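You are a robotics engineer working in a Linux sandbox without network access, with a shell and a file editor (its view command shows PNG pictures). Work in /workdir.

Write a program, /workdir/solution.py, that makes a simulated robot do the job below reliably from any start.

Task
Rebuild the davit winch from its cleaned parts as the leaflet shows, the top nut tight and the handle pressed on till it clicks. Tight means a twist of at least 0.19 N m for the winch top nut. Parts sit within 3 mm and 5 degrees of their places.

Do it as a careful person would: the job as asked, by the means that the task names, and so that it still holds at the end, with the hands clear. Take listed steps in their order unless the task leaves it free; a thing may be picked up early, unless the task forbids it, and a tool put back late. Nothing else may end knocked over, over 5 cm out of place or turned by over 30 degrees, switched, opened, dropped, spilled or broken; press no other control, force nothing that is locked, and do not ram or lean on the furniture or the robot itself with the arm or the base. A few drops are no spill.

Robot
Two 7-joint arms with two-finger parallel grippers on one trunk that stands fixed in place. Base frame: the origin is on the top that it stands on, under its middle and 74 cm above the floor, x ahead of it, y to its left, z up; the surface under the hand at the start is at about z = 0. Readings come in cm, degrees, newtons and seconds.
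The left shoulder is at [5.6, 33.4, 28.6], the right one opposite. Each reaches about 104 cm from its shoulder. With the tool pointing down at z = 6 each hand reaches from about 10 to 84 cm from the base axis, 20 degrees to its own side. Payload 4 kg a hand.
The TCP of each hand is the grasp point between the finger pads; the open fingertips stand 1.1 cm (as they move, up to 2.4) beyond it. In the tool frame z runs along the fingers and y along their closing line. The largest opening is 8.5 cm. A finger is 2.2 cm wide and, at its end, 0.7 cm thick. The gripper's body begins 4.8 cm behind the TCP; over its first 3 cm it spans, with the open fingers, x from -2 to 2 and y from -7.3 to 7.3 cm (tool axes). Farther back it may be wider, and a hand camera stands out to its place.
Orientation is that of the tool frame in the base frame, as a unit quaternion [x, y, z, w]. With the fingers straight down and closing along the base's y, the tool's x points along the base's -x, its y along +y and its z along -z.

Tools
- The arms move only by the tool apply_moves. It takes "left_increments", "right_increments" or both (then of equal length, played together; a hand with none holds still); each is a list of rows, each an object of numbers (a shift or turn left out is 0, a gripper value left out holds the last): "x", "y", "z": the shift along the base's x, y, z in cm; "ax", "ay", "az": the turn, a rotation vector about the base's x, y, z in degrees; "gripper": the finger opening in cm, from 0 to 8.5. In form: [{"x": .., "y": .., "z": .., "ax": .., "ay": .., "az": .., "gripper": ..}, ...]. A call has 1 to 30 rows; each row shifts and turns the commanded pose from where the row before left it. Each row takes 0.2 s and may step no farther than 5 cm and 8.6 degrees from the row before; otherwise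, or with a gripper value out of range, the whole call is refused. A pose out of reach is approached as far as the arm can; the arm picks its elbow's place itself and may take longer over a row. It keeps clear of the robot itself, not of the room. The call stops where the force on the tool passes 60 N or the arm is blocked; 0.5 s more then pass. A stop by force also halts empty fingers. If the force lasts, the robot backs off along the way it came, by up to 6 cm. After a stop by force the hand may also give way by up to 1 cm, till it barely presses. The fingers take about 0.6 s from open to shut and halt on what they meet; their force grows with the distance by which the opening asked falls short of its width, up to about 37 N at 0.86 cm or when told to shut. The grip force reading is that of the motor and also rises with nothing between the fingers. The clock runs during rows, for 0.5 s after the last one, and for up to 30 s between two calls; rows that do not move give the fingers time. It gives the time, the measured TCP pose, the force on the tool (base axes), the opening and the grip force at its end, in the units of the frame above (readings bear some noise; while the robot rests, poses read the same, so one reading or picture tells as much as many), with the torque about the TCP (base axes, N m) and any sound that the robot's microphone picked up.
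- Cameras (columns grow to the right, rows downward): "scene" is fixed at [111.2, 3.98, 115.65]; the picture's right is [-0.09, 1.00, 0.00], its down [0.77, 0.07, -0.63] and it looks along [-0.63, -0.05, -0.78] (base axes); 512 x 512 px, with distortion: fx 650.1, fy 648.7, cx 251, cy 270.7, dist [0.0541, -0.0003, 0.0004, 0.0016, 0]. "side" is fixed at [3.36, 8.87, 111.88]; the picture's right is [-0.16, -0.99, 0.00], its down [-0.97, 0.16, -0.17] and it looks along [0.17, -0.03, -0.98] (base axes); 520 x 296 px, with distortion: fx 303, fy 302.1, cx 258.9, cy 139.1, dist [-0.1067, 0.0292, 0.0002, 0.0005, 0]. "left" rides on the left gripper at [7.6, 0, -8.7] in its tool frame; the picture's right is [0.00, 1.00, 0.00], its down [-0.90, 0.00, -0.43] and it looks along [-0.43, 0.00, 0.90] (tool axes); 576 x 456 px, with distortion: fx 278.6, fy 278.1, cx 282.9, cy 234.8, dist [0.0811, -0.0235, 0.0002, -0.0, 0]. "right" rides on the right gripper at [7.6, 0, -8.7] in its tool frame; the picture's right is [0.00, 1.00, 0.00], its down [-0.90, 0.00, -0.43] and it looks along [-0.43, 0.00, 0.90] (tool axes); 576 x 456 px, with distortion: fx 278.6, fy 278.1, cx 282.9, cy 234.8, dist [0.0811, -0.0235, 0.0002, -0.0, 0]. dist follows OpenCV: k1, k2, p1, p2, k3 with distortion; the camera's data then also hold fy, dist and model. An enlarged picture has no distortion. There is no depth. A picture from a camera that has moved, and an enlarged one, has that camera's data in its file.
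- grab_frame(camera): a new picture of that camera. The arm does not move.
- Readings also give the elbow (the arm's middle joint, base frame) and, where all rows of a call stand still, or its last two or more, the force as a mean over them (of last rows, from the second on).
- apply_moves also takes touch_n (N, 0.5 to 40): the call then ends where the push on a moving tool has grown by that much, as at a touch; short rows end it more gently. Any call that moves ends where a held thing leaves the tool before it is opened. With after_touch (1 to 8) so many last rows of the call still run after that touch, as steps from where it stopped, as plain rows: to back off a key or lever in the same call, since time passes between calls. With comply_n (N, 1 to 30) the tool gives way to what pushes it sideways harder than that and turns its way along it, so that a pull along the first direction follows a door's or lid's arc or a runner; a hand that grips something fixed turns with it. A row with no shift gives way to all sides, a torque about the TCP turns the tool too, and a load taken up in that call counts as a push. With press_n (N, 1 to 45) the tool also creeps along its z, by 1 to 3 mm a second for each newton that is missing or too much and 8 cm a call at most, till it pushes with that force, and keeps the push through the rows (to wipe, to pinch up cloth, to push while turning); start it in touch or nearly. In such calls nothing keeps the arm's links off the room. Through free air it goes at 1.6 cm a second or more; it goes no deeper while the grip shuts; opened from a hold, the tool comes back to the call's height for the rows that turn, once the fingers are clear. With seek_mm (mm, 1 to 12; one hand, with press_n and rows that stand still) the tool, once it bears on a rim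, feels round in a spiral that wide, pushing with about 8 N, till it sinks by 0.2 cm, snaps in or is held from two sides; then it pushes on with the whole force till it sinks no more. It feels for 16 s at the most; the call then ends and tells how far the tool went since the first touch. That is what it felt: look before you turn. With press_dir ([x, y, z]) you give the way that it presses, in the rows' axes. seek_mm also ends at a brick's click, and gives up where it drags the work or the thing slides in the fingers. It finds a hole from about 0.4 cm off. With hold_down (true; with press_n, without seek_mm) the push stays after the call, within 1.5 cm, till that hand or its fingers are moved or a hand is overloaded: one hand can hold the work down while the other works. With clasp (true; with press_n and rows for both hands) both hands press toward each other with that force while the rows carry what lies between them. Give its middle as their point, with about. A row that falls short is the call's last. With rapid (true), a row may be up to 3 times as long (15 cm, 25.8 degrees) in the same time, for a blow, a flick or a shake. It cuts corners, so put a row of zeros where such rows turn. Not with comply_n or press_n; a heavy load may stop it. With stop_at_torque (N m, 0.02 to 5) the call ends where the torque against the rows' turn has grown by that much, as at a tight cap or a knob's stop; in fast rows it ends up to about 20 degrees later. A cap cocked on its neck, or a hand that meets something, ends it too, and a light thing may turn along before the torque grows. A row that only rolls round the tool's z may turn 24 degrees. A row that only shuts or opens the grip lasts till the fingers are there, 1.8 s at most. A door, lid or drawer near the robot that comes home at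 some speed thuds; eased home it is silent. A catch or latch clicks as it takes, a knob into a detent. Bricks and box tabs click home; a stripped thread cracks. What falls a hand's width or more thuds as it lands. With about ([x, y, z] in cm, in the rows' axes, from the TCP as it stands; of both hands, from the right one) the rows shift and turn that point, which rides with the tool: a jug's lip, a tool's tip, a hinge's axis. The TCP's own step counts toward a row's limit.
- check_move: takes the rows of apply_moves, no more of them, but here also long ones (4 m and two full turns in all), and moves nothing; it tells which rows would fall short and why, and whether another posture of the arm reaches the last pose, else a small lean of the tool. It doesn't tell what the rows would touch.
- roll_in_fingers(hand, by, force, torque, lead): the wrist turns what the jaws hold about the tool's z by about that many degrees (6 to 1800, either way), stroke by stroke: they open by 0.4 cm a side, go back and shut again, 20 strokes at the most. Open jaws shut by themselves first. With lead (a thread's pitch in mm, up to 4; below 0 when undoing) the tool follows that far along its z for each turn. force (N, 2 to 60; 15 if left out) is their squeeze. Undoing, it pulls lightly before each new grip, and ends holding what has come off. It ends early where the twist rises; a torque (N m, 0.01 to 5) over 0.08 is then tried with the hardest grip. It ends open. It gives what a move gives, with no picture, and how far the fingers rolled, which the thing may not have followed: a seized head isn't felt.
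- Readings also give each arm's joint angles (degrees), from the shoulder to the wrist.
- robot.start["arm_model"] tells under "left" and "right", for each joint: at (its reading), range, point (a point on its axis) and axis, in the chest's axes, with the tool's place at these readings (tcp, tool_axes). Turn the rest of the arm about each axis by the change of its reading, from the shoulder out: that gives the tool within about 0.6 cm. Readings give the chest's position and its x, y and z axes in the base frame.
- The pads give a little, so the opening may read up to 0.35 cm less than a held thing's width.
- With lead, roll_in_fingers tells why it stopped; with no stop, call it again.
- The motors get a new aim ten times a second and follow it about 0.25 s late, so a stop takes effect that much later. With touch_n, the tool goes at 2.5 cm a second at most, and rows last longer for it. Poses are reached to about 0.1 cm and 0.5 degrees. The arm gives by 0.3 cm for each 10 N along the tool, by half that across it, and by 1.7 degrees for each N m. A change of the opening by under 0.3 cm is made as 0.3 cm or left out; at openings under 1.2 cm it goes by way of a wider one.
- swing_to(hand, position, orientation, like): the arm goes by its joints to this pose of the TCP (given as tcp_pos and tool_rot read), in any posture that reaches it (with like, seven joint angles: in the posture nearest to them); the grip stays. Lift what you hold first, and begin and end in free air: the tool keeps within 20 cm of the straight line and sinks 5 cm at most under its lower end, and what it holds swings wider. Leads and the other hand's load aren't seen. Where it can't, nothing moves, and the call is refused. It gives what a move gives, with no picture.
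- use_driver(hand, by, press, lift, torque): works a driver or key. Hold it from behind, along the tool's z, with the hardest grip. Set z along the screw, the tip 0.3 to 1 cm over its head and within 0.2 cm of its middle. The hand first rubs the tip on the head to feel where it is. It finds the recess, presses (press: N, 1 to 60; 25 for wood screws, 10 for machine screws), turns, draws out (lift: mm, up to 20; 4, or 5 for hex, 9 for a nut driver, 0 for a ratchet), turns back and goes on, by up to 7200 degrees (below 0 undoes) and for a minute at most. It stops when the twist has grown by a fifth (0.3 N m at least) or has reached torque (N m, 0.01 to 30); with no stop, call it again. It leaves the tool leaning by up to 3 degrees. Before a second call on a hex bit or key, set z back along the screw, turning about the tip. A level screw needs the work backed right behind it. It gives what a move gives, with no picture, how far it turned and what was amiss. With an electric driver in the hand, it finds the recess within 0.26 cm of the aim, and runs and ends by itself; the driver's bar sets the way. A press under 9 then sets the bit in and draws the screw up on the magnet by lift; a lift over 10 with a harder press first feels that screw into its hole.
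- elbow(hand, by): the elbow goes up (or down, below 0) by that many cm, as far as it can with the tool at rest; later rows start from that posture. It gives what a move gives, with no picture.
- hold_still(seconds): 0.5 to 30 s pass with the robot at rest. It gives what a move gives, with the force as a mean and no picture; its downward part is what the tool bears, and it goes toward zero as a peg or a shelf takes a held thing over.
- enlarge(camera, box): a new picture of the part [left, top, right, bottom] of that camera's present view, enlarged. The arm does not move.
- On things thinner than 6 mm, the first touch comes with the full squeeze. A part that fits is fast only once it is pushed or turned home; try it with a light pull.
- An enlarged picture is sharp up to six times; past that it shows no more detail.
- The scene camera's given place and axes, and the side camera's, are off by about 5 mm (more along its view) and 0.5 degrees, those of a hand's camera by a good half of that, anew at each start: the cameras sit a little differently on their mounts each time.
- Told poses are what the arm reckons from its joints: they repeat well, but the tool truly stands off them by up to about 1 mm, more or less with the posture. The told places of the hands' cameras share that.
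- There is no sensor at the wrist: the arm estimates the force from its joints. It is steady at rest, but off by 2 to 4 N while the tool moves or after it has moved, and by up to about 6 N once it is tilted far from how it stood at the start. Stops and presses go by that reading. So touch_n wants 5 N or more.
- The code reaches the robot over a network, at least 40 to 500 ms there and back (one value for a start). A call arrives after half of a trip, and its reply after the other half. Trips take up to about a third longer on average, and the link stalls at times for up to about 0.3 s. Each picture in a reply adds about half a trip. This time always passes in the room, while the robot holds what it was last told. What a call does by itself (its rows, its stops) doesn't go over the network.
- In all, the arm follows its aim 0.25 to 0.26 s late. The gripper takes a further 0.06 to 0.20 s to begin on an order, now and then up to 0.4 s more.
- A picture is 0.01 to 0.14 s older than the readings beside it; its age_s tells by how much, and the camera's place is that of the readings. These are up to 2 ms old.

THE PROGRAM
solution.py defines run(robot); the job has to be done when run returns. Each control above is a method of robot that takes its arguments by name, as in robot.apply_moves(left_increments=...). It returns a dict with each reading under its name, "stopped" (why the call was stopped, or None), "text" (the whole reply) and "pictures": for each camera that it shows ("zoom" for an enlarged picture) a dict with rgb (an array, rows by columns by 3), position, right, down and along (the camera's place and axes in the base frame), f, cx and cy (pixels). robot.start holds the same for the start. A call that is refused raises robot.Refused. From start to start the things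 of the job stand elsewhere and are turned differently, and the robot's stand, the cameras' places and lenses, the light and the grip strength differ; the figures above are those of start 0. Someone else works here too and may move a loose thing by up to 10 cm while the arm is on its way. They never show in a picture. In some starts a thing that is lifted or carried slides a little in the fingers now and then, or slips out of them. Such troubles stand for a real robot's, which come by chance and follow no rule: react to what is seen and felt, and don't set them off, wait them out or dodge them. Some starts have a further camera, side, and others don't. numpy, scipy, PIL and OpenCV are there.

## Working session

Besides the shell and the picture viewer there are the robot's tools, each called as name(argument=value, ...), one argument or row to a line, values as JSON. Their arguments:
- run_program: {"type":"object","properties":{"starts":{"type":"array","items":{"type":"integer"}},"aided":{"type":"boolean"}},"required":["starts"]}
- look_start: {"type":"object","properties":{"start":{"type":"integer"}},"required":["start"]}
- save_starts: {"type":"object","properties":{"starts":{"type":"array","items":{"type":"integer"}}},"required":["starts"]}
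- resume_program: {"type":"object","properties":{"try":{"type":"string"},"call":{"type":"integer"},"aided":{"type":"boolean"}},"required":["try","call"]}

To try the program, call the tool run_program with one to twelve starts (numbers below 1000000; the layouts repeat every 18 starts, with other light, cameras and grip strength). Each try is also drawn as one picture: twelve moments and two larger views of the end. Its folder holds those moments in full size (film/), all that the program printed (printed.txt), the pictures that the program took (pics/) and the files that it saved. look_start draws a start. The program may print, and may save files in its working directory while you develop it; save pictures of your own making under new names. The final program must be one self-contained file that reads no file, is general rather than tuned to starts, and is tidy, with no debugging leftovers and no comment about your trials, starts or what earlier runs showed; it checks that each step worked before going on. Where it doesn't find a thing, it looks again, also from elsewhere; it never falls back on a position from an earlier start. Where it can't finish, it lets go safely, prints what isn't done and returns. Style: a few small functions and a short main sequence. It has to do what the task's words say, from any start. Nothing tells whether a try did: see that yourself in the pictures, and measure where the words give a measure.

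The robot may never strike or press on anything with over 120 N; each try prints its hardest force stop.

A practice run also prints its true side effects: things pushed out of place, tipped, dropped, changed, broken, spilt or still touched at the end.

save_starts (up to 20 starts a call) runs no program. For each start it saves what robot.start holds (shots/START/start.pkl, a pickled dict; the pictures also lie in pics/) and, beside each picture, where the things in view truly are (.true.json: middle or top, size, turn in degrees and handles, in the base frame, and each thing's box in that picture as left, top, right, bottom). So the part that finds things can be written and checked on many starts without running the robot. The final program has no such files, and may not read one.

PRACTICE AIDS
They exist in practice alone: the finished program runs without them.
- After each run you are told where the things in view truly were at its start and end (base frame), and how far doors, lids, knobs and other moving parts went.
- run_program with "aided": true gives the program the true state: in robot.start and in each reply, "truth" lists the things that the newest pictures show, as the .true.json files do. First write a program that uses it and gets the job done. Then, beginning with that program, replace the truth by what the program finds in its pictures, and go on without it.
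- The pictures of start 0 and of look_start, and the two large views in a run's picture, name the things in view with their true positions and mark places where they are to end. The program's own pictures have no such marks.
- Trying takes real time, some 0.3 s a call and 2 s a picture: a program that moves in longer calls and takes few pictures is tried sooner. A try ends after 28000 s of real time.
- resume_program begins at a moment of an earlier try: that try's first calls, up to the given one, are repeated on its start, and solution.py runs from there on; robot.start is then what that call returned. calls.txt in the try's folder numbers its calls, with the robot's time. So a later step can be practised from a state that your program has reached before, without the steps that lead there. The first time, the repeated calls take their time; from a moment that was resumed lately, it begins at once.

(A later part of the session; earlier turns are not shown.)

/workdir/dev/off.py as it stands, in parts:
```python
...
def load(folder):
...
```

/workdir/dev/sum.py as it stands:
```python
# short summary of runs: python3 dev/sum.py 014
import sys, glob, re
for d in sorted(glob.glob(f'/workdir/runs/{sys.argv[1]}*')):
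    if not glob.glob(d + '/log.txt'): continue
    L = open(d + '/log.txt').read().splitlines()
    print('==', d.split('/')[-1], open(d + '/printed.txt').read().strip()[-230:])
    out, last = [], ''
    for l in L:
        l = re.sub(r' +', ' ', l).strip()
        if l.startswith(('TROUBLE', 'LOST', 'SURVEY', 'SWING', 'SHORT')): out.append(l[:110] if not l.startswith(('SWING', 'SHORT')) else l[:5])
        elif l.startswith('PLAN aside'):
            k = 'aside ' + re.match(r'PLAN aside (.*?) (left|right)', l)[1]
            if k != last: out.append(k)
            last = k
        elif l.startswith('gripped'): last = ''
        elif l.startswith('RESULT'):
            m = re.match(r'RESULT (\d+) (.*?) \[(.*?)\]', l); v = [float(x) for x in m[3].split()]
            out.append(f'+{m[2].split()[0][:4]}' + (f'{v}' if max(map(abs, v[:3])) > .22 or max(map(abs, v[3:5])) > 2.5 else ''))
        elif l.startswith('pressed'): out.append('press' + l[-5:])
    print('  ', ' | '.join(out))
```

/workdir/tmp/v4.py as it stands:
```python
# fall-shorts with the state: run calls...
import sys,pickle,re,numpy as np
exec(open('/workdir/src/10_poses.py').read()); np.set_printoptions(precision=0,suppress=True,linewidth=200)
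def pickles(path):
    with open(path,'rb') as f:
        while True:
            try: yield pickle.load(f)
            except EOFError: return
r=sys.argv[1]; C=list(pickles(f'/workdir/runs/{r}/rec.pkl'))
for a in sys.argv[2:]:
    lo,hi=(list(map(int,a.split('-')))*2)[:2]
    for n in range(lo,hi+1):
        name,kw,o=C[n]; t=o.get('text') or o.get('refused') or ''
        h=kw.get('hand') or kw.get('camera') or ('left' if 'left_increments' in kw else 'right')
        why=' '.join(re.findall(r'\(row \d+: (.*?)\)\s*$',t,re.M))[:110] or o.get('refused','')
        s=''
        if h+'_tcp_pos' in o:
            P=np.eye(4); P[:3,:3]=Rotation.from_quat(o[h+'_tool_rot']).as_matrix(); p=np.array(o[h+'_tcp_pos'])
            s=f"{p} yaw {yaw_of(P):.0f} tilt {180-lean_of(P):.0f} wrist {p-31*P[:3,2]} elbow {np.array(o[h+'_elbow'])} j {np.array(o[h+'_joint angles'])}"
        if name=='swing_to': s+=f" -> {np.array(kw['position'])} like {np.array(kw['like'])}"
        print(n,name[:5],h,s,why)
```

```bash
cd /workdir && python3 dev/sum.py 022; grep -h "RESULT.*pawl" runs/022*/log.txt | sed 's/  */ /g' | cut -c1-170; grep -h "rolled\|pressed" runs/022*/log.txt | sed 's/  */ /g' | cut -c1-200
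```

```text
== 022_start51 The winch is rebuilt: the top nut is tight and the handle has clicked.
   SURVEY 17 lacks [] call 97 | +larg | +smal | +smal | aside small gear | +smal | +carr | +pawl | aside pawl | TROUBLE the pawl is not in the fingers call 286 | aside pawl | +pawl | aside pawl | TROUBLE the pawl is not where it should be call 350 | TROUBLE no pawl is within reach call 351 | TROUBLE the pawl is not in the fingers call 392 | +pawl | +bear | aside spacer | +spac | +bear | +drum | +top | +top | TROUBLE the handle is not in the fingers call 619 | +hand | pressFalse | press True
== 022_start52 The winch is rebuilt: the top nut is tight and the handle has clicked.
   SURVEY 14 lacks ['small gear'] call 95 | +larg | +smal | +smal | TROUBLE the small gear is not where it should be call 234 | TROUBLE no small gear is within reach call 271 | TROUBLE no small gear is within reach call 342 | +smal | +carr | +pawl | +pawl | aside pawl | +pawl | +bear | +spac | +bear | +drum | +top | +top | +hand | press True
== 022_start53 The winch is rebuilt: the top nut is tight and the handle has clicked.
   SURVEY 15 lacks [] call 97 | +larg | +smal | +smal | +smal | +carr | +pawl | +pawl | aside pawl | +pawl | +bear | +spac | +bear | +drum | +top | +top | +hand | press True
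== 022_start55 The winch is rebuilt: the top nut is tight and the handle has clicked.
   SURVEY 16 lacks [] call 92 | +larg | +smal | +smal | aside small gear | +smal | TROUBLE the carrier is not in the fingers call 203 | LOST the carrier is not in the fingers call 223 [35.97 7.68 21.07] | TROUBLE the carrier is not where it should be call 229 | +carr | +pawl | aside pawl | +pawl | aside drum | TROUBLE the drum is not where it should be call 331 | aside pawl | TROUBLE the pawl is not in the fingers call 345 | aside pawl | TROUBLE the pawl is not in the fingers call 372 | aside spacer | TROUBLE the spacer is not where it should be call 402 | aside pawl | aside pawl | +pawl | +bear | +spac | LOST the bearing is not in the fingers call 525 [40.11 19.6 22.02] | TROUBLE the bearing is not where it should be call 531 | aside bearing | +bear | +drum[0.05, 0.27, -0.0, 0.09, 0.05, -175.11] | SWING | SWING | SWING | SWING | TROUBLE the arm does not get there call 647 | +top | +top | +hand | press True
== 022_start58 The winch is rebuilt: the top nut is tight and the handle has clicked.
   SURVEY 15 lacks [] call 95 | +larg | TROUBLE the small gear is not in the fingers call 132 | +smal | +smal | +smal | +carr | +pawl | aside pawl | +pawl | aside drum | aside pawl | aside pawl | +pawl | +bear | +spac | +bear | +drum | +top | +top | +hand | press True
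== 022_start60 The winch is rebuilt: the top nut is tight and the handle has clicked.
   SURVEY 16 lacks [] call 94 | aside large gear | +larg | +smal | +smal | +smal | +carr | +pawl | aside pawl | +pawl | aside pawl | +pawl | +bear | +spac | +bear | +drum | +top | +top | +hand | press True
RESULT 272 pawl [ 0.02 0.06 -0. -0.03 -0.02 -0.65] true pawl off [ 0.04 0.07 -0.02] tilt 0 yaw 151.0
RESULT 343 pawl [-0.06 0.03 0.01 -0.02 0. 0.26] true pawl off [ 0.03 -0.03 -0.01] tilt 180 yaw -89.0
RESULT 438 pawl [-0.01 0.16 0. -0. -0. -1.05] true pawl off [-0.01 0.01 -0.02] tilt 0 yaw 31.0
RESULT 437 pawl [ 0.02 -0.02 0. 0. -0. 0.43] true pawl off [-0.06 -0.01 -0.02] tilt 0 yaw 150.0
RESULT 462 pawl [-0. 0.02 0.01 -0.04 -0. -1.33] true pawl off [-0.03 -0. -0.01] tilt 0 yaw -91.0
RESULT 504 pawl [-0.12 0.1 0. 0.01 0. 0.14] true pawl off [-0.04 -0.02 -0.02] tilt 0 yaw 30.0
RESULT 243 pawl [-0.05 0.01 -0. 0.01 -0.05 -0.3 ] true pawl off [ 0. 0.06 -0.02] tilt 0 yaw 151.0
RESULT 269 pawl [-0.07 -0.1 0.01 -0.03 -0. -0.07] true pawl off [-0.06 -0.11 -0.01] tilt 0 yaw -90.0
RESULT 308 pawl [-0.01 -0.03 0. 0. -0.01 -0.7 ] true pawl off [ 0.01 -0.03 -0.02] tilt 0 yaw 30.0
RESULT 285 pawl [-0.03 0.03 0. -0.01 0.01 0.34] true pawl off [ 0.08 -0.02 -0.02] tilt 0 yaw 150.0
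RESULT 327 pawl [-0.14 -0.07 0. 0. -0. -0.43] true pawl off [ 0.04 0.02 -0.02] tilt 0 yaw -90.0
RESULT 465 pawl [-0. 0.03 0. -0.03 0.01 -0.64] true pawl off [ 0.1 0.05 -0.02] tilt 180 yaw 30.0
RESULT 281 pawl [ 0.06 -0.05 -0. -0.1 0.07 0.64] true pawl off [-0.09 -0.02 -0.02] tilt 0 yaw 150.0
RESULT 324 pawl [ 0.12 0.04 0. -0.02 -0.1 -0.32] true pawl off [ 0.01 0.07 -0.02] tilt 0 yaw -90.0
RESULT 397 pawl [ 0.12 0.01 0. -0.01 -0. -0.42] true pawl off [-0.02 0.01 -0.02] tilt 180 yaw 30.0
RESULT 257 pawl [ 0.03 -0.11 0. 0.01 -0. 0.47] true pawl off [ 0.09 -0.05 -0.02] tilt 0 yaw 150.0
RESULT 299 pawl [-0.06 -0.06 0. -0.02 0. 0.4 ] true pawl off [ 0.06 -0.04 -0.02] tilt 0 yaw -89.0
RESULT 344 pawl [ 0.02 -0.12 0. 0.01 0.01 -1.04] true pawl off [ 0.04 -0.1 -0.02] tilt 0 yaw 30.0
 rolled 597 [35.68 1.46 17.18] 970.00 None 
 rolled 598 [35.59 1.42 16.77] 720.00 None 
 rolled 599 [35.64 1.41 16.53] 501.00 the twist at the wrist rose to the torque asked for 
 pressed 659 {'touch_n': 25} [-0.13 0.05 0.06] False
 pressed 660 {'touch_n': 40} [-0.01 0.01 -0.07] True
 rolled 647 [35.57 1.41 17.53] 820.00 None 
 rolled 648 [35.52 1.44 17. ] 720.00 None 
 rolled 649 [35.5 1.42 16.68] 681.00 the twist at the wrist rose to the torque asked for 
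 pressed 683 {'touch_n': 25} [-0.01 -0.03 -0.06] True
 rolled 454 [35.54 1.33 17.36] 980.00 None 
 rolled 455 [35.51 1.37 16.86] 720.00 None 
 rolled 456 [35.54 1.36 16.58] 501.00 the twist at the wrist rose to the torque asked for 
 pressed 496 {'touch_n': 25} [ 0.02 0.02 -0.01] True
 rolled 692 [35.68 6.48 17.44] 710.00 None 
 rolled 693 [35.68 6.55 16.96] 710.00 None 
 rolled 694 [35.74 6.6 16.43] 720.00 None 
 rolled 695 [35.62 6.54 16.41] 71.00 the twist at the wrist rose to the torque asked for 
 pressed 735 {'touch_n': 25} [ 0.09 -0.08 -0.02] True
 rolled 534 [35.57 1.44 17.41] 890.00 None 
 rolled 535 [35.57 1.42 17.02] 720.00 None 
 rolled 536 [35.6 1.44 16.77] 579.00 the twist at the wrist rose to the torque asked for 
 pressed 570 {'touch_n': 25} [ 0.01 0.04 -0.02] True
 rolled 489 [35.59 1.33 17.52] 900.00 None 
 rolled 490 [35.61 1.37 17.18] 720.00 None 
 rolled 491 [35.63 1.34 16.92] 579.00 the twist at the wrist rose to the torque asked for 
 pressed 530 {'touch_n': 25} [-0.03 0.05 -0.03] True
```

View /workdir/runs/022_start58/film.png

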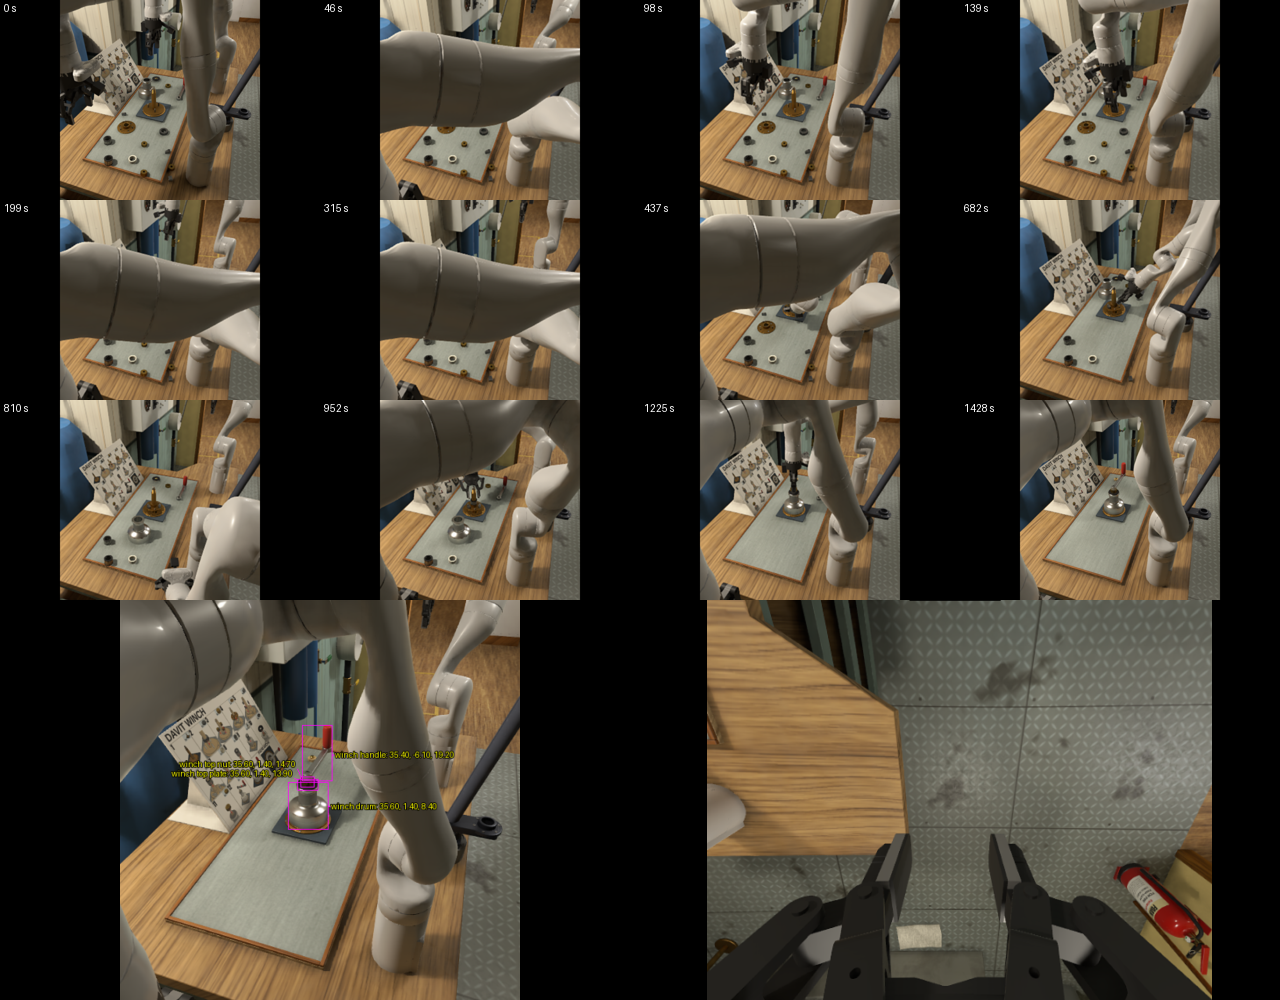

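```bash
cd /workdir && cat > tmp/x3.py <<'E'
import sys,pickle,cv2,numpy as np
def pickles(path):
    with open(path,'rb') as f:
        while True:
            try: yield pickle.load(f)
            except EOFError: return
ims=[]
for a in sys.argv[1:]:
    r,*ns=a.split(':'); ns=list(map(int,ns))
    for n,(name,kw,o) in enumerate(pickles(f'/workdir/runs/{r}/rec.pkl')):
        if n in ns:
            p=o['pictures'].get('zoom') or list(o['pictures'].values())[0]
            im=cv2.imdecode(p['rgb'],1)[...,::-1].copy(); im=cv2.resize(im,(640,507))
            im=(255*(im/255)**0.7).astype(np.uint8)
            cv2.putText(im,f'{r[-2:]}:{n}',(5,20),0,.7,(0,255,255),2); ims.append(im)
ims+= [np.zeros_like(ims[0])]*(-len(ims)%2)
cv2.imwrite('/workdir/tmp/a.png',np.vstack([np.hstack(ims[i:i+2]) for i in range(0,len(ims),2)]))
E
grep -n "pawl.*tilt 180\|pawl.*tilt 90" runs/022*/log.txt | sed 's/  */ /g' | cut -c1-200; python3 tmp/x3.py 022_start51:272:343 022_start58:324:397
```

```text
runs/022_start51/log.txt:269: found 302 pawl 0.53 [41.61 26.77 2.05] lean 97 yaw 83 true pawl off [ 0.11 -0.13 0.35] tilt 90 yaw 4.0 | pawlL:0.48 pawlL:0.52 bearingL:0.24 ev 2.87
runs/022_start51/log.txt:273: found 306 pawl 0.54 [41.45 26.79 1.74] lean 85 yaw -55 true pawl off [-0.05 -0.11 0.04] tilt 90 yaw 4.0 | pawlL:0.51 pawl:0.24 pawlL:0.41 ev 3.13
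runs/022_start51/log.txt:290: found 323 pawl 0.89 [33.19 26.65 2.12] lean 0 yaw 149 true pawl off [-0.01 -0.05 0.22] tilt 180 yaw 149.0 | pawl:0.89 pawl:0.86 pawl:0.39 ev 7.07
runs/022_start51/log.txt:299: held 333 pawl 0.74 [ 0.02 -0.04 -0.01 -0.1 -0.07 -0.37] true pawl off [0.02 0.05 0.15] tilt 180 yaw -90.0
runs/022_start51/log.txt:310: found 343 pawl 0.89 [32.23 1.47 5.79] lean 0 yaw -89 true pawl off [ 0.03 -0.03 -0.01] tilt 180 yaw -89.0 | pawl:0.89 pawl:0.89 pawl:0.41 ev 7.13
runs/022_start51/log.txt:311:RESULT 343 pawl [-0.06 0.03 0.01 -0.02 0. 0.26] true pawl off [ 0.03 -0.03 -0.01] tilt 180 yaw -89.0
runs/022_start55/log.txt:323: reject 354 pawl 0.25 [ 4.28 57.57 0.48] lean 90 yaw -88 true pawl off [-8.92 28.47 -0.02] tilt 90 yaw -140.0 | pawlL:0.25 pawl:0.22 pawl:0.21 ev 0.43
runs/022_start55/log.txt:324: found 355 pawl 0.52 [13.44 29.15 0.48] lean 90 yaw 131 true pawl off [ 0.24 0.05 -0.02] tilt 90 yaw -140.0 | pawlL:0.52 pawlL:0.51 pawl:0.25 ev 1.71
runs/022_start55/log.txt:329: found 360 pawl 0.67 [13.03 28.98 0.48] lean 90 yaw -50 true pawl off [-0.17 -0.12 -0.02] tilt 90 yaw -140.0 | pawlL:0.67 pawlL:0.63 pawlL:0.63 ev 3.02
runs/022_start55/log.txt:336: found 368 pawl 0.69 [13.32 29.14 0.48] lean 90 yaw 131 true pawl off [ 0.12 0.04 -0.02] tilt 90 yaw -140.0 | pawlL:0.69 pawlL:0.69 pawlL:0.47 ev 3.04
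runs/022_start55/log.txt:348: found 383 spacer 0.41 [13.39 30.54 1.67] lean 90 yaw 21 true pawl off [1.09 0.84 1.17] tilt 90 yaw -173.0 | spacerL:0.41 bearingL:0.31 pawlL:0.37 ev 2.57
runs/022_start55/log.txt:349: reject 384 pawl 0.27 [ 4.21 57.57 0.48] lean 90 yaw -88 true pawl off [-8.09 27.87 -0.02] tilt 90 yaw -173.0 | pawlL:0.27 pawl:0.23 pawl:0.22 ev 0.69
runs/022_start55/log.txt:350: reject 385 pawl 0.21 [10.95 57.38 0.74] lean 116 yaw -156 true pawl off [-1.35 27.68 0.24] tilt 90 yaw -173.0 | pawlL:0.18 pawlL:0.15 pawl:0.14 ev 0.11
runs/022_start55/log.txt:351: reject 386 pawl 0.25 [13.9 57.34 0.84] lean 116 yaw -143 true pawl off [ 1.6 27.64 0.34] tilt 90 yaw -173.0 | pawlL:0.21 pawlL:0.14 spacerL:0.14 ev 0.49
runs/022_start55/log.txt:353: reject 388 pawl 0.21 [ 2.83 57.29 0.81] lean 116 yaw -157 true pawl off [-9.47 27.59 0.31] tilt 90 yaw -173.0 | pawlL:0.17 pawlL:0.17 pawl:0.15 ev 0.12
runs/022_start55/log.txt:355: found 393 pawl 0.58 [12.26 29.71 0.49] lean 90 yaw 98 true pawl off [-0.04 0.01 -0.01] tilt 90 yaw -173.0 | pawlL:0.26 pawl:0.19 pawl:0.15 ev 2.05
runs/022_start55/log.txt:360: found 398 spacer 0.45 [12.68 29.68 1.68] lean 91 yaw 94 true pawl off [ 0.38 -0.02 1.18] tilt 90 yaw -173.0 | spacerL:0.38 spacerL:0.43 spacerL:0.22 ev 3.07
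runs/022_start55/log.txt:364: reject 402 spacer 0.39 [13.05 30.2 1.75] lean 84 yaw 163 true pawl off [0.75 0.5 1.25] tilt 90 yaw -173.0 | spacerL:0.35 spacerL:0.17 spacerL:0.11 ev 1.16
runs/022_start55/log.txt:370: found 407 pawl 0.62 [12.3 29.7 0.48] lean 90 yaw -83 true pawl off [ 0. 0. -0.02] tilt 90 yaw -173.0 | pawlL:0.62 pawlL:0.71 pawlL:0.32 ev 2.67
runs/022_start55/log.txt:388: found 425 pawl 0.75 [27.81 30.38 1.7 ] lean 90 yaw 126 true pawl off [ 0.11 -0.02 -0. ] tilt 90 yaw -143.0 | pawlL:0.74 pawlL:0.75 pawlL:0.73 ev 3.47
runs/022_start55/log.txt:393: found 431 pawl 0.73 [27.68 30.42 1.69] lean 90 yaw 124 true pawl off [-0.02 0.02 -0.01] tilt 90 yaw -143.0 | pawlL:0.73 pawlL:0.72 pawlL:0.72 ev 3.39
runs/022_start55/log.txt:410: found 448 pawl 0.79 [27.1 22.12 1.87] lean 0 yaw -57 true pawl off [-0. 0.02 -0.03] tilt 180 yaw -56.0 | pawl:0.79 pawl:0.79 pawlL:0.60 ev 6.70
runs/022_start55/log.txt:419: held 458 pawl 0.76 [0.03 0.03 0.09 0.09 0.05 1.56] true pawl off [0.11 0.06 0.15] tilt 180 yaw 32.0
runs/022_start55/log.txt:427: found 465 pawl 0.84 [37.3 3.55 5.78] lean 0 yaw 30 true pawl off [ 0.1 0.05 -0.02] tilt 180 yaw 30.0 | pawl:0.84 pawl:0.84 pawl:0.42 ev 7.31
runs/022_start55/log.txt:428:RESULT 465 pawl [-0. 0.03 0. -0.03 0.01 -0.64] true pawl off [ 0.1 0.05 -0.02] tilt 180 yaw 30.0
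runs/022_start58/log.txt:36: reject 55 handle 0.32 [14.14 49.23 1.29] lean 90 yaw 90 true pawl off [-1.56 11.23 0.79] tilt 90 yaw -68.0 | handleL:0.32 handleL:0.31 handleL:0.31 ev 6.73
runs/022_start58/log.txt:40: found 59 pawl 0.73 [15.56 37.99 0.48] lean 90 yaw -158 true pawl off [-0.14 -0.01 -0.02] tilt 90 yaw -68.0 | pawlL:0.73 pawlL:0.73 pawl:0.27 ev 3.74
runs/022_start58/log.txt:41: reject 60 pawl 0.24 [ 4.59 52.64 0.48] lean 90 yaw -90 true pawl off [-11.11 14.64 -0.02] tilt 90 yaw -68.0 | pawlL:0.24 pawl:0.24 pawl:0.21 ev 0.39
runs/022_start58/log.txt:43: reject 62 pawl 0.26 [11.42 52.26 0.81] lean 116 yaw -151 true pawl off [-4.28 14.26 0.31] tilt 90 yaw -68.0 | pawlL:0.18 pawlL:0.16 pawl:0.15 ev 0.60
runs/022_start58/log.txt:45: reject 64 pawl 0.28 [14.2 52.23 0.83] lean 116 yaw -142 true pawl off [-1.5 14.23 0.33] tilt 90 yaw -68.0 | pawlL:0.18 pawlL:0.16 pawl:0.15 ev 0.81
runs/022_start58/log.txt:46: reject 65 pawl 0.27 [ 4.7 52.33 0.79] lean 116 yaw -150 true pawl off [-11. 14.33 0.29] tilt 90 yaw -68.0 | pawl:0.23 pawl:0.22 pawlL:0.25 ev 0.64
runs/022_start58/log.txt:47: reject 66 pawl 0.19 [15.66 50.3 0.48] lean 90 yaw 180 true pawl off [-0.04 12.3 -0.02] tilt 90 yaw -68.0 | pawlL:0.19 pawlL:0.19 spacerL:0.16 ev -0.05
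runs/022_start58/log.txt:111: reject 143 pawl 0.26 [ 4.65 52.63 0.48] lean 90 yaw -90 true pawl off [-11.05 14.63 -0.02] tilt 90 yaw -68.0 | pawlL:0.26 pawl:0.24 pawl:0.19 ev 0.57
runs/022_start58/log.txt:312: found 344 pawl 0.83 [15.66 37.98 0.48] lean 90 yaw -157 true pawl off [-0.04 -0.02 -0.02] tilt 90 yaw -68.0 | pawlL:0.83 pawlL:0.83 pawlL:0.83 ev 3.37
runs/022_start58/log.txt:327: found 359 pawl 0.71 [25.67 29.56 1.65] lean 90 yaw 175 true pawl off [-0.13 -0.04 -0.05] tilt 90 yaw -98.0 | pawlL:0.71 pawlL:0.70 pawlL:0.59 ev 3.22
runs/022_start58/log.txt:346: found 379 pawl 0.86 [ 39.57 -16.11 1.9 ] lean 0 yaw 152 true pawl off [-0.03 -0.01 0. ] tilt 180 yaw 151.0 | pawl:0.86 pawl:0.84 pawl:0.44 ev 6.74
runs/022_start58/log.txt:356: held 390 pawl 0.67 [ 0. -0.02 0.1 0.35 -0.26 -0.75] true pawl off [0.01 0.07 0.13] tilt 180 yaw 28.0
runs/022_start58/log.txt:364: found 397 pawl 0.84 [37.18 -1.49 5.78] lean 0 yaw 29 true pawl off [-0.02 0.01 -0.02] tilt 180 yaw 30.0 | pawl:0.84 pawl:0.84 pawl:0.49 ev 6.57
runs/022_start58/log.txt:365:RESULT 397 pawl [ 0.12 0.01 0. -0.01 -0. -0.42] true pawl off [-0.02 0.01 -0.02] tilt 180 yaw 30.0
```

View /workdir/tmp/a.png

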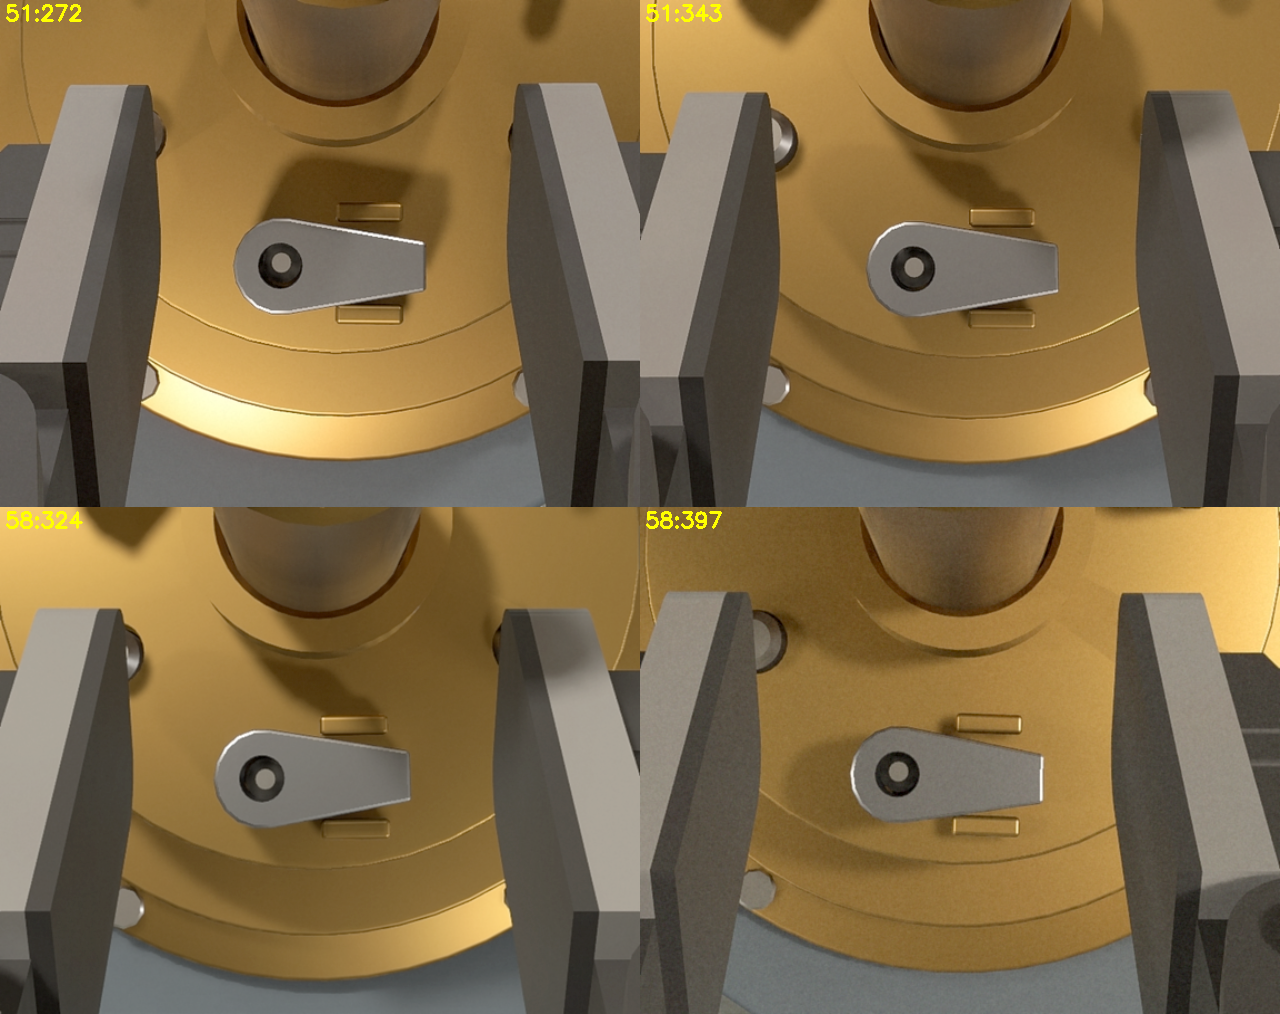

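```bash
cd /workdir && show() { grep -n "call $2\b" runs/$1/log.txt | grep "TROUBLE\|LOST" | head -1 | cut -d: -f1 | { read n; sed -n "$((n-$3)),$((n+${4:-0}))p" runs/$1/log.txt | sed 's/  */ /g' | cut -c1-210; }; echo ---; }; show 022_start51 286 9; show 022_start51 392 9; show 022_start55 345 9; show 022_start55 372 9; show 022_start58 132 9;  show 022_start51 619 9; show 022_start55 203 8
```

```text
 play left 4 {'touch_n': 14} 579.80 [23.21 38.51 6.69] [-1. -0.5 -0.2] 1.91 None 
 play left 1 {} 580.70 [23.24 38.56 6.67] [ 0.1 -0.2 0.3] 1.91 None 
 play left 1 {} 581.50 [23.22 38.5 6.61] [-0.4 -0.6 0.1] 1.91 None 
 play left 4 {'touch_n': 9} 583.20 [23.22 38.41 4.42] [-0.1 -0.5 -0.2] 1.91 None 
 play left 1 {} 584.30 [23.22 38.39 4.42] [-0.1 0.6 0.4] 1.19 None 
 gripped 1.19 1.17
 play left 3 {'touch_n': 25} 585.90 [23.22 38.56 6.62] [-0.8 -0.7 -1.5] 1.19 None 
 play left 4 {} 587.40 [23.21 38.54 22.1 ] [-1.1 -0.4 -1.8] 1.19 None 
 play left 25 {} 591.80 [28.29 30.96 21.98] [0.2 0.4 1.7] 0.00 stopped in row 19 (left hand): the held thing left the tool; the commanded pose is now the measured one thud
TROUBLE the pawl is not in the fingers call 286
---
 play right 7 {} 844.30 [28. 31.26 9.93] [-1.3 -1. 0. ] 3.24 None 
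 play right 1 {} 845.20 [27.99 31.25 9.95] [-1.3 -1. 0.1] 3.24 None 
 found 386 pawl 0.73 [27.75 31.61 1.85] lean 0 yaw 55 true pawl off [-0.05 0.01 -0.05] tilt 0 yaw 56.0 | pawl:0.73 pawl:0.43 pawl:0.40 ev 5.91
 play right 4 {'touch_n': 14} 848.80 [28.21 31.2 6.13] [-1.3 -0.6 -0.2] 3.24 None 
 play right 1 {} 849.70 [28.3 31.29 6.18] [-2. -0.9 -0.7] 3.24 None 
 play right 1 {} 850.70 [28.25 31.33 6.13] [-1.6 -1.2 -0.8] 3.24 None 
 play right 1 {} 851.60 [28.26 31.3 6.09] [-1.4 -0.2 -0.1] 3.24 None 
 play right 4 {'touch_n': 9} 853.30 [28.2 31.25 3.95] [-0.8 -1. 1.3] 3.24 None 
 play right 1 {} 854.50 [28.2 31.26 3.96] [-0.8 -1.1 0.5] 0.00 None 
TROUBLE the pawl is not in the fingers call 392
---
 play right 1 {} 670.00 [16.61 30.35 5.5 ] [-1.2 1.1 -0.7] 1.92 None 
 play right 1 {} 670.80 [16.68 30.3 5.43] [-1.3 0.7 -0.4] 1.92 None 
 play right 1 {} 671.50 [16.7 30.29 5.4 ] [-1.3 1. -0.9] 1.92 None 
 play right 1 {} 672.30 [16.65 30.37 5.51] [-0.5 1. -1.3] 1.92 None 
 play right 4 {'touch_n': 9} 673.80 [16.61 30.31 3.07] [-0.4 1.6 0.4] 1.92 None 
 play right 1 {} 675.00 [16.61 30.31 3.26] [-0.4 1.8 1.3] 1.17 None 
 gripped 1.17 1.17
 play right 3 {'touch_n': 25} 676.40 [16.66 30.41 5.4 ] [-0.7 0.9 -1.4] 1.17 None 
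 play right 4 {} 677.80 [16.68 30.34 21.7 ] [-1.1 1.3 -0.3] 0.00 stopped in row 4 (right hand): the held thing left the tool; the commanded pose is now the measured one 
TROUBLE the pawl is not in the fingers call 345
---
 play left 9 {} 734.20 [19.97 78.12 36. ] [ 0.6 -0.1 -0.9] 2.28 None 
 play right 30 {} 741.00 [17.64 23.18 22.05] [-0.1 2.5 0.2] 1.89 None 
 play right 5 {} 742.60 [14.23 27.62 8.58] [-0.7 0.9 -0.5] 1.89 None 
 play right 1 {} 743.60 [14.22 27.55 8.52] [-1.1 0.6 -0.3] 3.21 None 
 found 368 pawl 0.69 [13.32 29.14 0.48] lean 90 yaw 131 true pawl off [ 0.12 0.04 -0.02] tilt 90 yaw -140.0 | pawlL:0.69 pawlL:0.69 pawlL:0.47 ev 3.04
 play right 4 {'touch_n': 14} 755.00 [14.62 27.71 4.74] [-1.4 1. 1. ] 3.21 None 
 play right 1 {} 755.80 [14.58 27.69 4.7 ] [0.1 2.8 0.8] 3.21 None 
 play right 4 {'touch_n': 9} 757.30 [14.54 27.65 2.55] [-1.1 1.8 1.9] 3.21 None 
 play right 1 {} 758.30 [14.54 27.64 2.54] [-1. 1.6 1.4] 0.00 None 
TROUBLE the pawl is not in the fingers call 372
---
 play right 4 {'touch_n': 14} 294.70 [32.14 25.11 6.11] [ 1.1 0. -1.4] 3.43 None 
 play right 1 {} 295.70 [32.22 25.18 6.14] [ 1.2 0.1 -1.8] 3.43 None 
 play right 1 {} 296.70 [32.25 25.15 6.13] [ 1.8 -0.1 -2.4] 3.43 None 
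 play right 1 {} 297.60 [32.16 25.1 6.01] [ 1.8 0.2 -2.2] 3.43 None 
 play right 4 {'touch_n': 9} 299.30 [32.23 25.15 3.93] [ 2.3 -0.5 -1.1] 3.43 None 
 play right 1 {} 300.50 [32.22 25.15 3.96] [ 2.3 -0.6 -0.9] 2.44 None 
 gripped 2.44 2.65
 play right 3 {'touch_n': 25} 302.10 [32.15 25.09 6.09] [ 2.2 -0.6 -4.6] 2.44 None 
 play right 4 {} 303.50 [32.19 25.07 18.12] [ 1.4 -1.5 -3.4] 0.00 stopped in row 4 (right hand): the held thing left the tool; the commanded pose is now the measured one 
TROUBLE the small gear is not in the fingers call 132
---
 play left 4 {'touch_n': 14} 1429.10 [ 25.53 -20.11 6.06] [1.3 0.3 0.4] 2.52 None 
 play left 1 {} 1430.00 [ 25.51 -20.12 6.22] [ 0.6 -0.2 -0.2] 2.52 None 
 play left 1 {} 1430.90 [ 25.66 -20.05 6.09] [ 1.1 -0.6 1.3] 2.52 None 
 play left 1 {} 1431.80 [ 25.53 -20.14 6.05] [ 0.9 -0.8 1.4] 2.52 None 
 play left 4 {'touch_n': 9} 1433.30 [ 25.59 -20.06 3.97] [ 0.9 -0.3 0.8] 2.52 None 
 play left 1 {} 1434.40 [ 25.56 -20.07 3.99] [ 0.2 -0.2 0.9] 1.69 None 
 gripped 1.69 1.72
 play left 3 {'touch_n': 25} 1435.90 [ 25.6 -20.16 6.14] [ 1.6 0.7 -1.4] 1.69 None 
 play left 6 {} 1437.70 [ 25.58 -20.12 24.25] [1.1 0.1 0.5] 0.00 stopped in row 5 (left hand): the held thing left the tool; the commanded pose is now the measured one thud
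TROUBLE the handle is not in the fingers call 619
---
 found 197 carrier 0.67 [43.43 22.94 2.07] lean 0 yaw 75 true carrier off [ 0.03 0.04 -0.13] tilt 0 yaw -135.0 | carrier:0.67 carrier:0.67 carrier:0.37 ev 38.00
 play left 4 {'touch_n': 14} 403.30 [44.55 23.19 6.35] [-0.6 0.5 -1.5] 4.29 None 
 play left 1 {} 404.10 [44.51 23.23 6.44] [ 0.6 -0.3 -2.8] 4.29 None 
 play left 4 {'touch_n': 9} 405.60 [44.48 23.21 4.17] [ 1.1 -0.5 -2. ] 4.29 None 
 play left 1 {} 408.00 [44.44 23.21 4.17] [ 0.6 0.4 -1.9] 3.48 None 
 gripped 3.48 3.52
 play left 3 {'touch_n': 25} 409.60 [44.62 23.2 6.48] [ 0.1 -1.2 -5.5] 3.48 None 
 play left 4 {} 411.20 [44.55 23.19 22.05] [-0.5 -1. -1.7] 0.00 stopped in row 4 (left hand): the held thing left the tool; the commanded pose is now the measured one thud
TROUBLE the carrier is not in the fingers call 203
---
```

```bash
cd /workdir && grep -n "SWING\|UNWIND\|SHORT" runs/022_start55/log.txt | sed 's/  */ /g' | cut -c1-330; python3 tmp/v4.py 022_start55 612-652 | cut -c1-250
```

```text
583:SWING right 0 [35.69 6.44 20.07] [ 61.3 36.9 81.5 103.3 141.8 -74.2 -149.7] [ 53.08 30.45 -0. 85.67 0.11 64.2 -53.11] right hand would fall short: row 3, 4 (row 3: joint 6, 7 at its end (1 is at the shoulder); short by 0.7 cm and 0.0 degrees; another posture of the arm reaches the last pose)
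586:UNWIND right [ 91.1 25.4 107.7 67.4 152.4 -117.7 -175.2]
587:SWING right 1 [35.69 6.44 20.07] [ 91.1 25.4 107.7 67.4 152.4 -117.7 -175.2] [ 53.08 30.45 -0. 85.67 0.11 64.2 -53.11] right hand would fall short: row 3, 4, 5 (row 3: joint 6, 7 at its end (1 is at the shoulder); short by 1.0 cm and 0.0 degrees; another posture of the arm reaches the last pose)
589:UNWIND right [ 91.1 25.4 107.7 67.4 152.4 -117.6 -175.2]
590:SWING right 2 [35.69 6.44 20.07] [ 91.1 25.4 107.7 67.4 152.4 -117.6 -175.2] [ 53.08 30.45 -0. 85.67 0.11 64.2 -53.11] right hand would fall short: row 3, 4, 5 (row 3: joint 6, 7 at its end (1 is at the shoulder); short by 0.8 cm and 0.0 degrees; another posture of the arm reaches the last pose)
592:UNWIND right [ 91.1 25.4 107.7 67.4 152.4 -117.6 -175.2]
593:SWING right 3 [35.69 6.44 20.07] [ 91.1 25.4 107.7 67.4 152.4 -117.6 -175.2] [ 53.08 30.45 -0. 85.67 0.11 64.2 -53.11] right hand would fall short: row 3, 4, 5 (row 3: joint 6, 7 at its end (1 is at the shoulder); short by 1.0 cm and 0.0 degrees; another posture of the arm reaches the last pose)
612 apply right [ 46. -26.   6.] yaw 180 tilt 0 wrist [ 46. -26.  37.] elbow [27. -8. 55.] j [  52.   50.   66.  115.  122.  -56. -135.] 
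613 apply right [ 46. -26.   6.] yaw -180 tilt 0 wrist [ 46. -26.  37.] elbow [27. -8. 55.] j [  52.   50.   66.  115.  123.  -56. -136.] 
614 apply right [ 46. -26.   4.] yaw 180 tilt 0 wrist [ 46. -25.  35.] elbow [28. -7. 54.] j [  51.   53.   64.  116.  119.  -54. -134.] 
615 apply right [ 46. -26.   4.] yaw 180 tilt 0 wrist [ 46. -25.  35.] elbow [28. -7. 54.] j [  51.   53.   64.  116.  119.  -54. -134.] 
616 apply right [ 46. -26.   6.] yaw -180 tilt 0 wrist [ 46. -26.  37.] elbow [27. -8. 55.] j [  52.   50.   66.  115.  122.  -56. -136.] 
617 apply right [ 46. -26.  22.] yaw -180 tilt 0 wrist [ 46. -26.  53.] elbow [ 19. -11.  62.] j [  61.   37.   82.  103.  142.  -74. -150.] 
618 check right  joint 6, 7 at its end (1 is at the shoulder); short by 0.8 cm and 0.0 degrees; another posture of the arm reac
619 check right  joint 6, 7 at its end (1 is at the shoulder); short by 0.7 cm and 0.0 degrees; another posture of the arm reac
620 check right  joint 6, 7 at its end (1 is at the shoulder); short by 0.8 cm and 0.0 degrees; another posture of the arm reac
621 check right  joint 6, 7 at its end (1 is at the shoulder); short by 0.9 cm and 0.0 degrees; another posture of the arm reac
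622 check right  joint 6, 7 at its end (1 is at the shoulder); short by 0.7 cm and 0.0 degrees; another posture of the arm reac
623 apply right [ 46. -26.  28.] yaw -180 tilt 0 wrist [ 46. -26.  59.] elbow [ 17. -12.  63.] j [  64.   33.   86.   96.  146.  -82. -154.] 
624 swing right  -> [36.  6. 28.] like [ 53.  30.  -0.  86.   0.  64. -53.] it found no way there; nothing moved
625 apply right [ 35. -16.  50.] yaw -180 tilt 0 wrist [ 35. -16.  81.] elbow [  7. -14.  66.] j [  91.   25.  108.   67.  152. -118. -175.] 
626 swing right  -> [ 35. -16.  50.] like [ 30.   5.  -0.  65.   0. 109.  -0.] it found no way there; nothing moved
627 check right  joint 6, 7 at its end (1 is at the shoulder); short by 2.0 cm and 0.0 degrees; another posture of the arm reac
628 check right  joint 6, 7 at its end (1 is at the shoulder); short by 1.9 cm and 0.0 degrees; another posture of the arm reac
629 check right  joint 6, 7 at its end (1 is at the shoulder); short by 1.0 cm and 0.0 degrees; another posture of the arm reac
630 check right  joint 6, 7 at its end (1 is at the shoulder); short by 1.3 cm and 0.0 degrees; another posture of the arm reac
631 check right  joint 6, 7 at its end (1 is at the shoulder); short by 1.0 cm and 0.0 degrees; another posture of the arm reac
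632 swing right  -> [36.  6. 28.] like [ 53.  30.  -0.  86.   0.  64. -53.] it found no way there; nothing moved
633 apply right [ 35. -16.  50.] yaw -180 tilt 0 wrist [ 35. -16.  81.] elbow [  7. -14.  66.] j [  91.   25.  108.   67.  152. -118. -175.] joint 6, 7 at its end (1 is at the shoulder); short by 0.3 cm and 0.0 degrees
634 swing right  -> [ 35. -16.  50.] like [ 30.   5.  -0.  65.   0. 109.  -0.] it found no way there; nothing moved
635 check right  joint 6, 7 at its end (1 is at the shoulder); short by 1.2 cm and 0.0 degrees; another posture of the arm reac
636 check right  joint 6, 7 at its end (1 is at the shoulder); short by 1.2 cm and 0.0 degrees; another posture of the arm reac
637 check right  joint 6, 7 at its end (1 is at the shoulder); short by 0.8 cm and 0.0 degrees; another posture of the arm reac
638 check right  joint 6, 7 at its end (1 is at the shoulder); short by 1.0 cm and 0.0 degrees; another posture of the arm reac
639 check right  joint 6, 7 at its end (1 is at the shoulder); short by 0.8 cm and 0.0 degrees; another posture of the arm reac
640 swing right  -> [36.  6. 28.] like [ 53.  30.  -0.  86.   0.  64. -53.] it found no way there; nothing moved
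641 apply right [ 35. -16.  50.] yaw -180 tilt 0 wrist [ 35. -16.  81.] elbow [  7. -14.  66.] j [  91.   25.  108.   67.  152. -118. -175.] 
642 swing right  -> [ 35. -16.  50.] like [ 30.   5.  -0.  65.   0. 109.  -0.] it found no way there; nothing moved
643 check right  joint 6, 7 at its end (1 is at the shoulder); short by 2.0 cm and 0.0 degrees; another posture of the arm reac
644 check right  joint 6, 7 at its end (1 is at the shoulder); short by 1.9 cm and 0.0 degrees; another posture of the arm reac
645 check right  joint 6, 7 at its end (1 is at the shoulder); short by 1.0 cm and 0.0 degrees; another posture of the arm reac
646 check right  joint 6, 7 at its end (1 is at the shoulder); short by 1.3 cm and 0.0 degrees; another posture of the arm reac
647 check right  joint 6, 7 at its end (1 is at the shoulder); short by 1.0 cm and 0.0 degrees; another posture of the arm reac
648 check right  
649 apply right [ 46. -26.   7.] yaw 180 tilt 1 wrist [ 46. -25.  38.] elbow [27. -6. 53.] j [  55.   54.   73.  114.  120.  -62. -134.] 
650 apply right [ 46. -25.   4.] yaw 180 tilt 0 wrist [ 46. -25.  35.] elbow [28. -5. 51.] j [  53.   57.   69.  116.  115.  -59. -131.] 
651 apply right [ 46. -25.   4.] yaw 180 tilt 0 wrist [ 46. -25.  35.] elbow [28. -5. 51.] j [  53.   57.   69.  116.  115.  -59. -131.] 
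652 apply right [ 46. -25.   6.] yaw 180 tilt 0 wrist [ 46. -25.  37.] elbow [27. -6. 53.] j [  55.   54.   72.  115.  119.  -61. -134.] 
```

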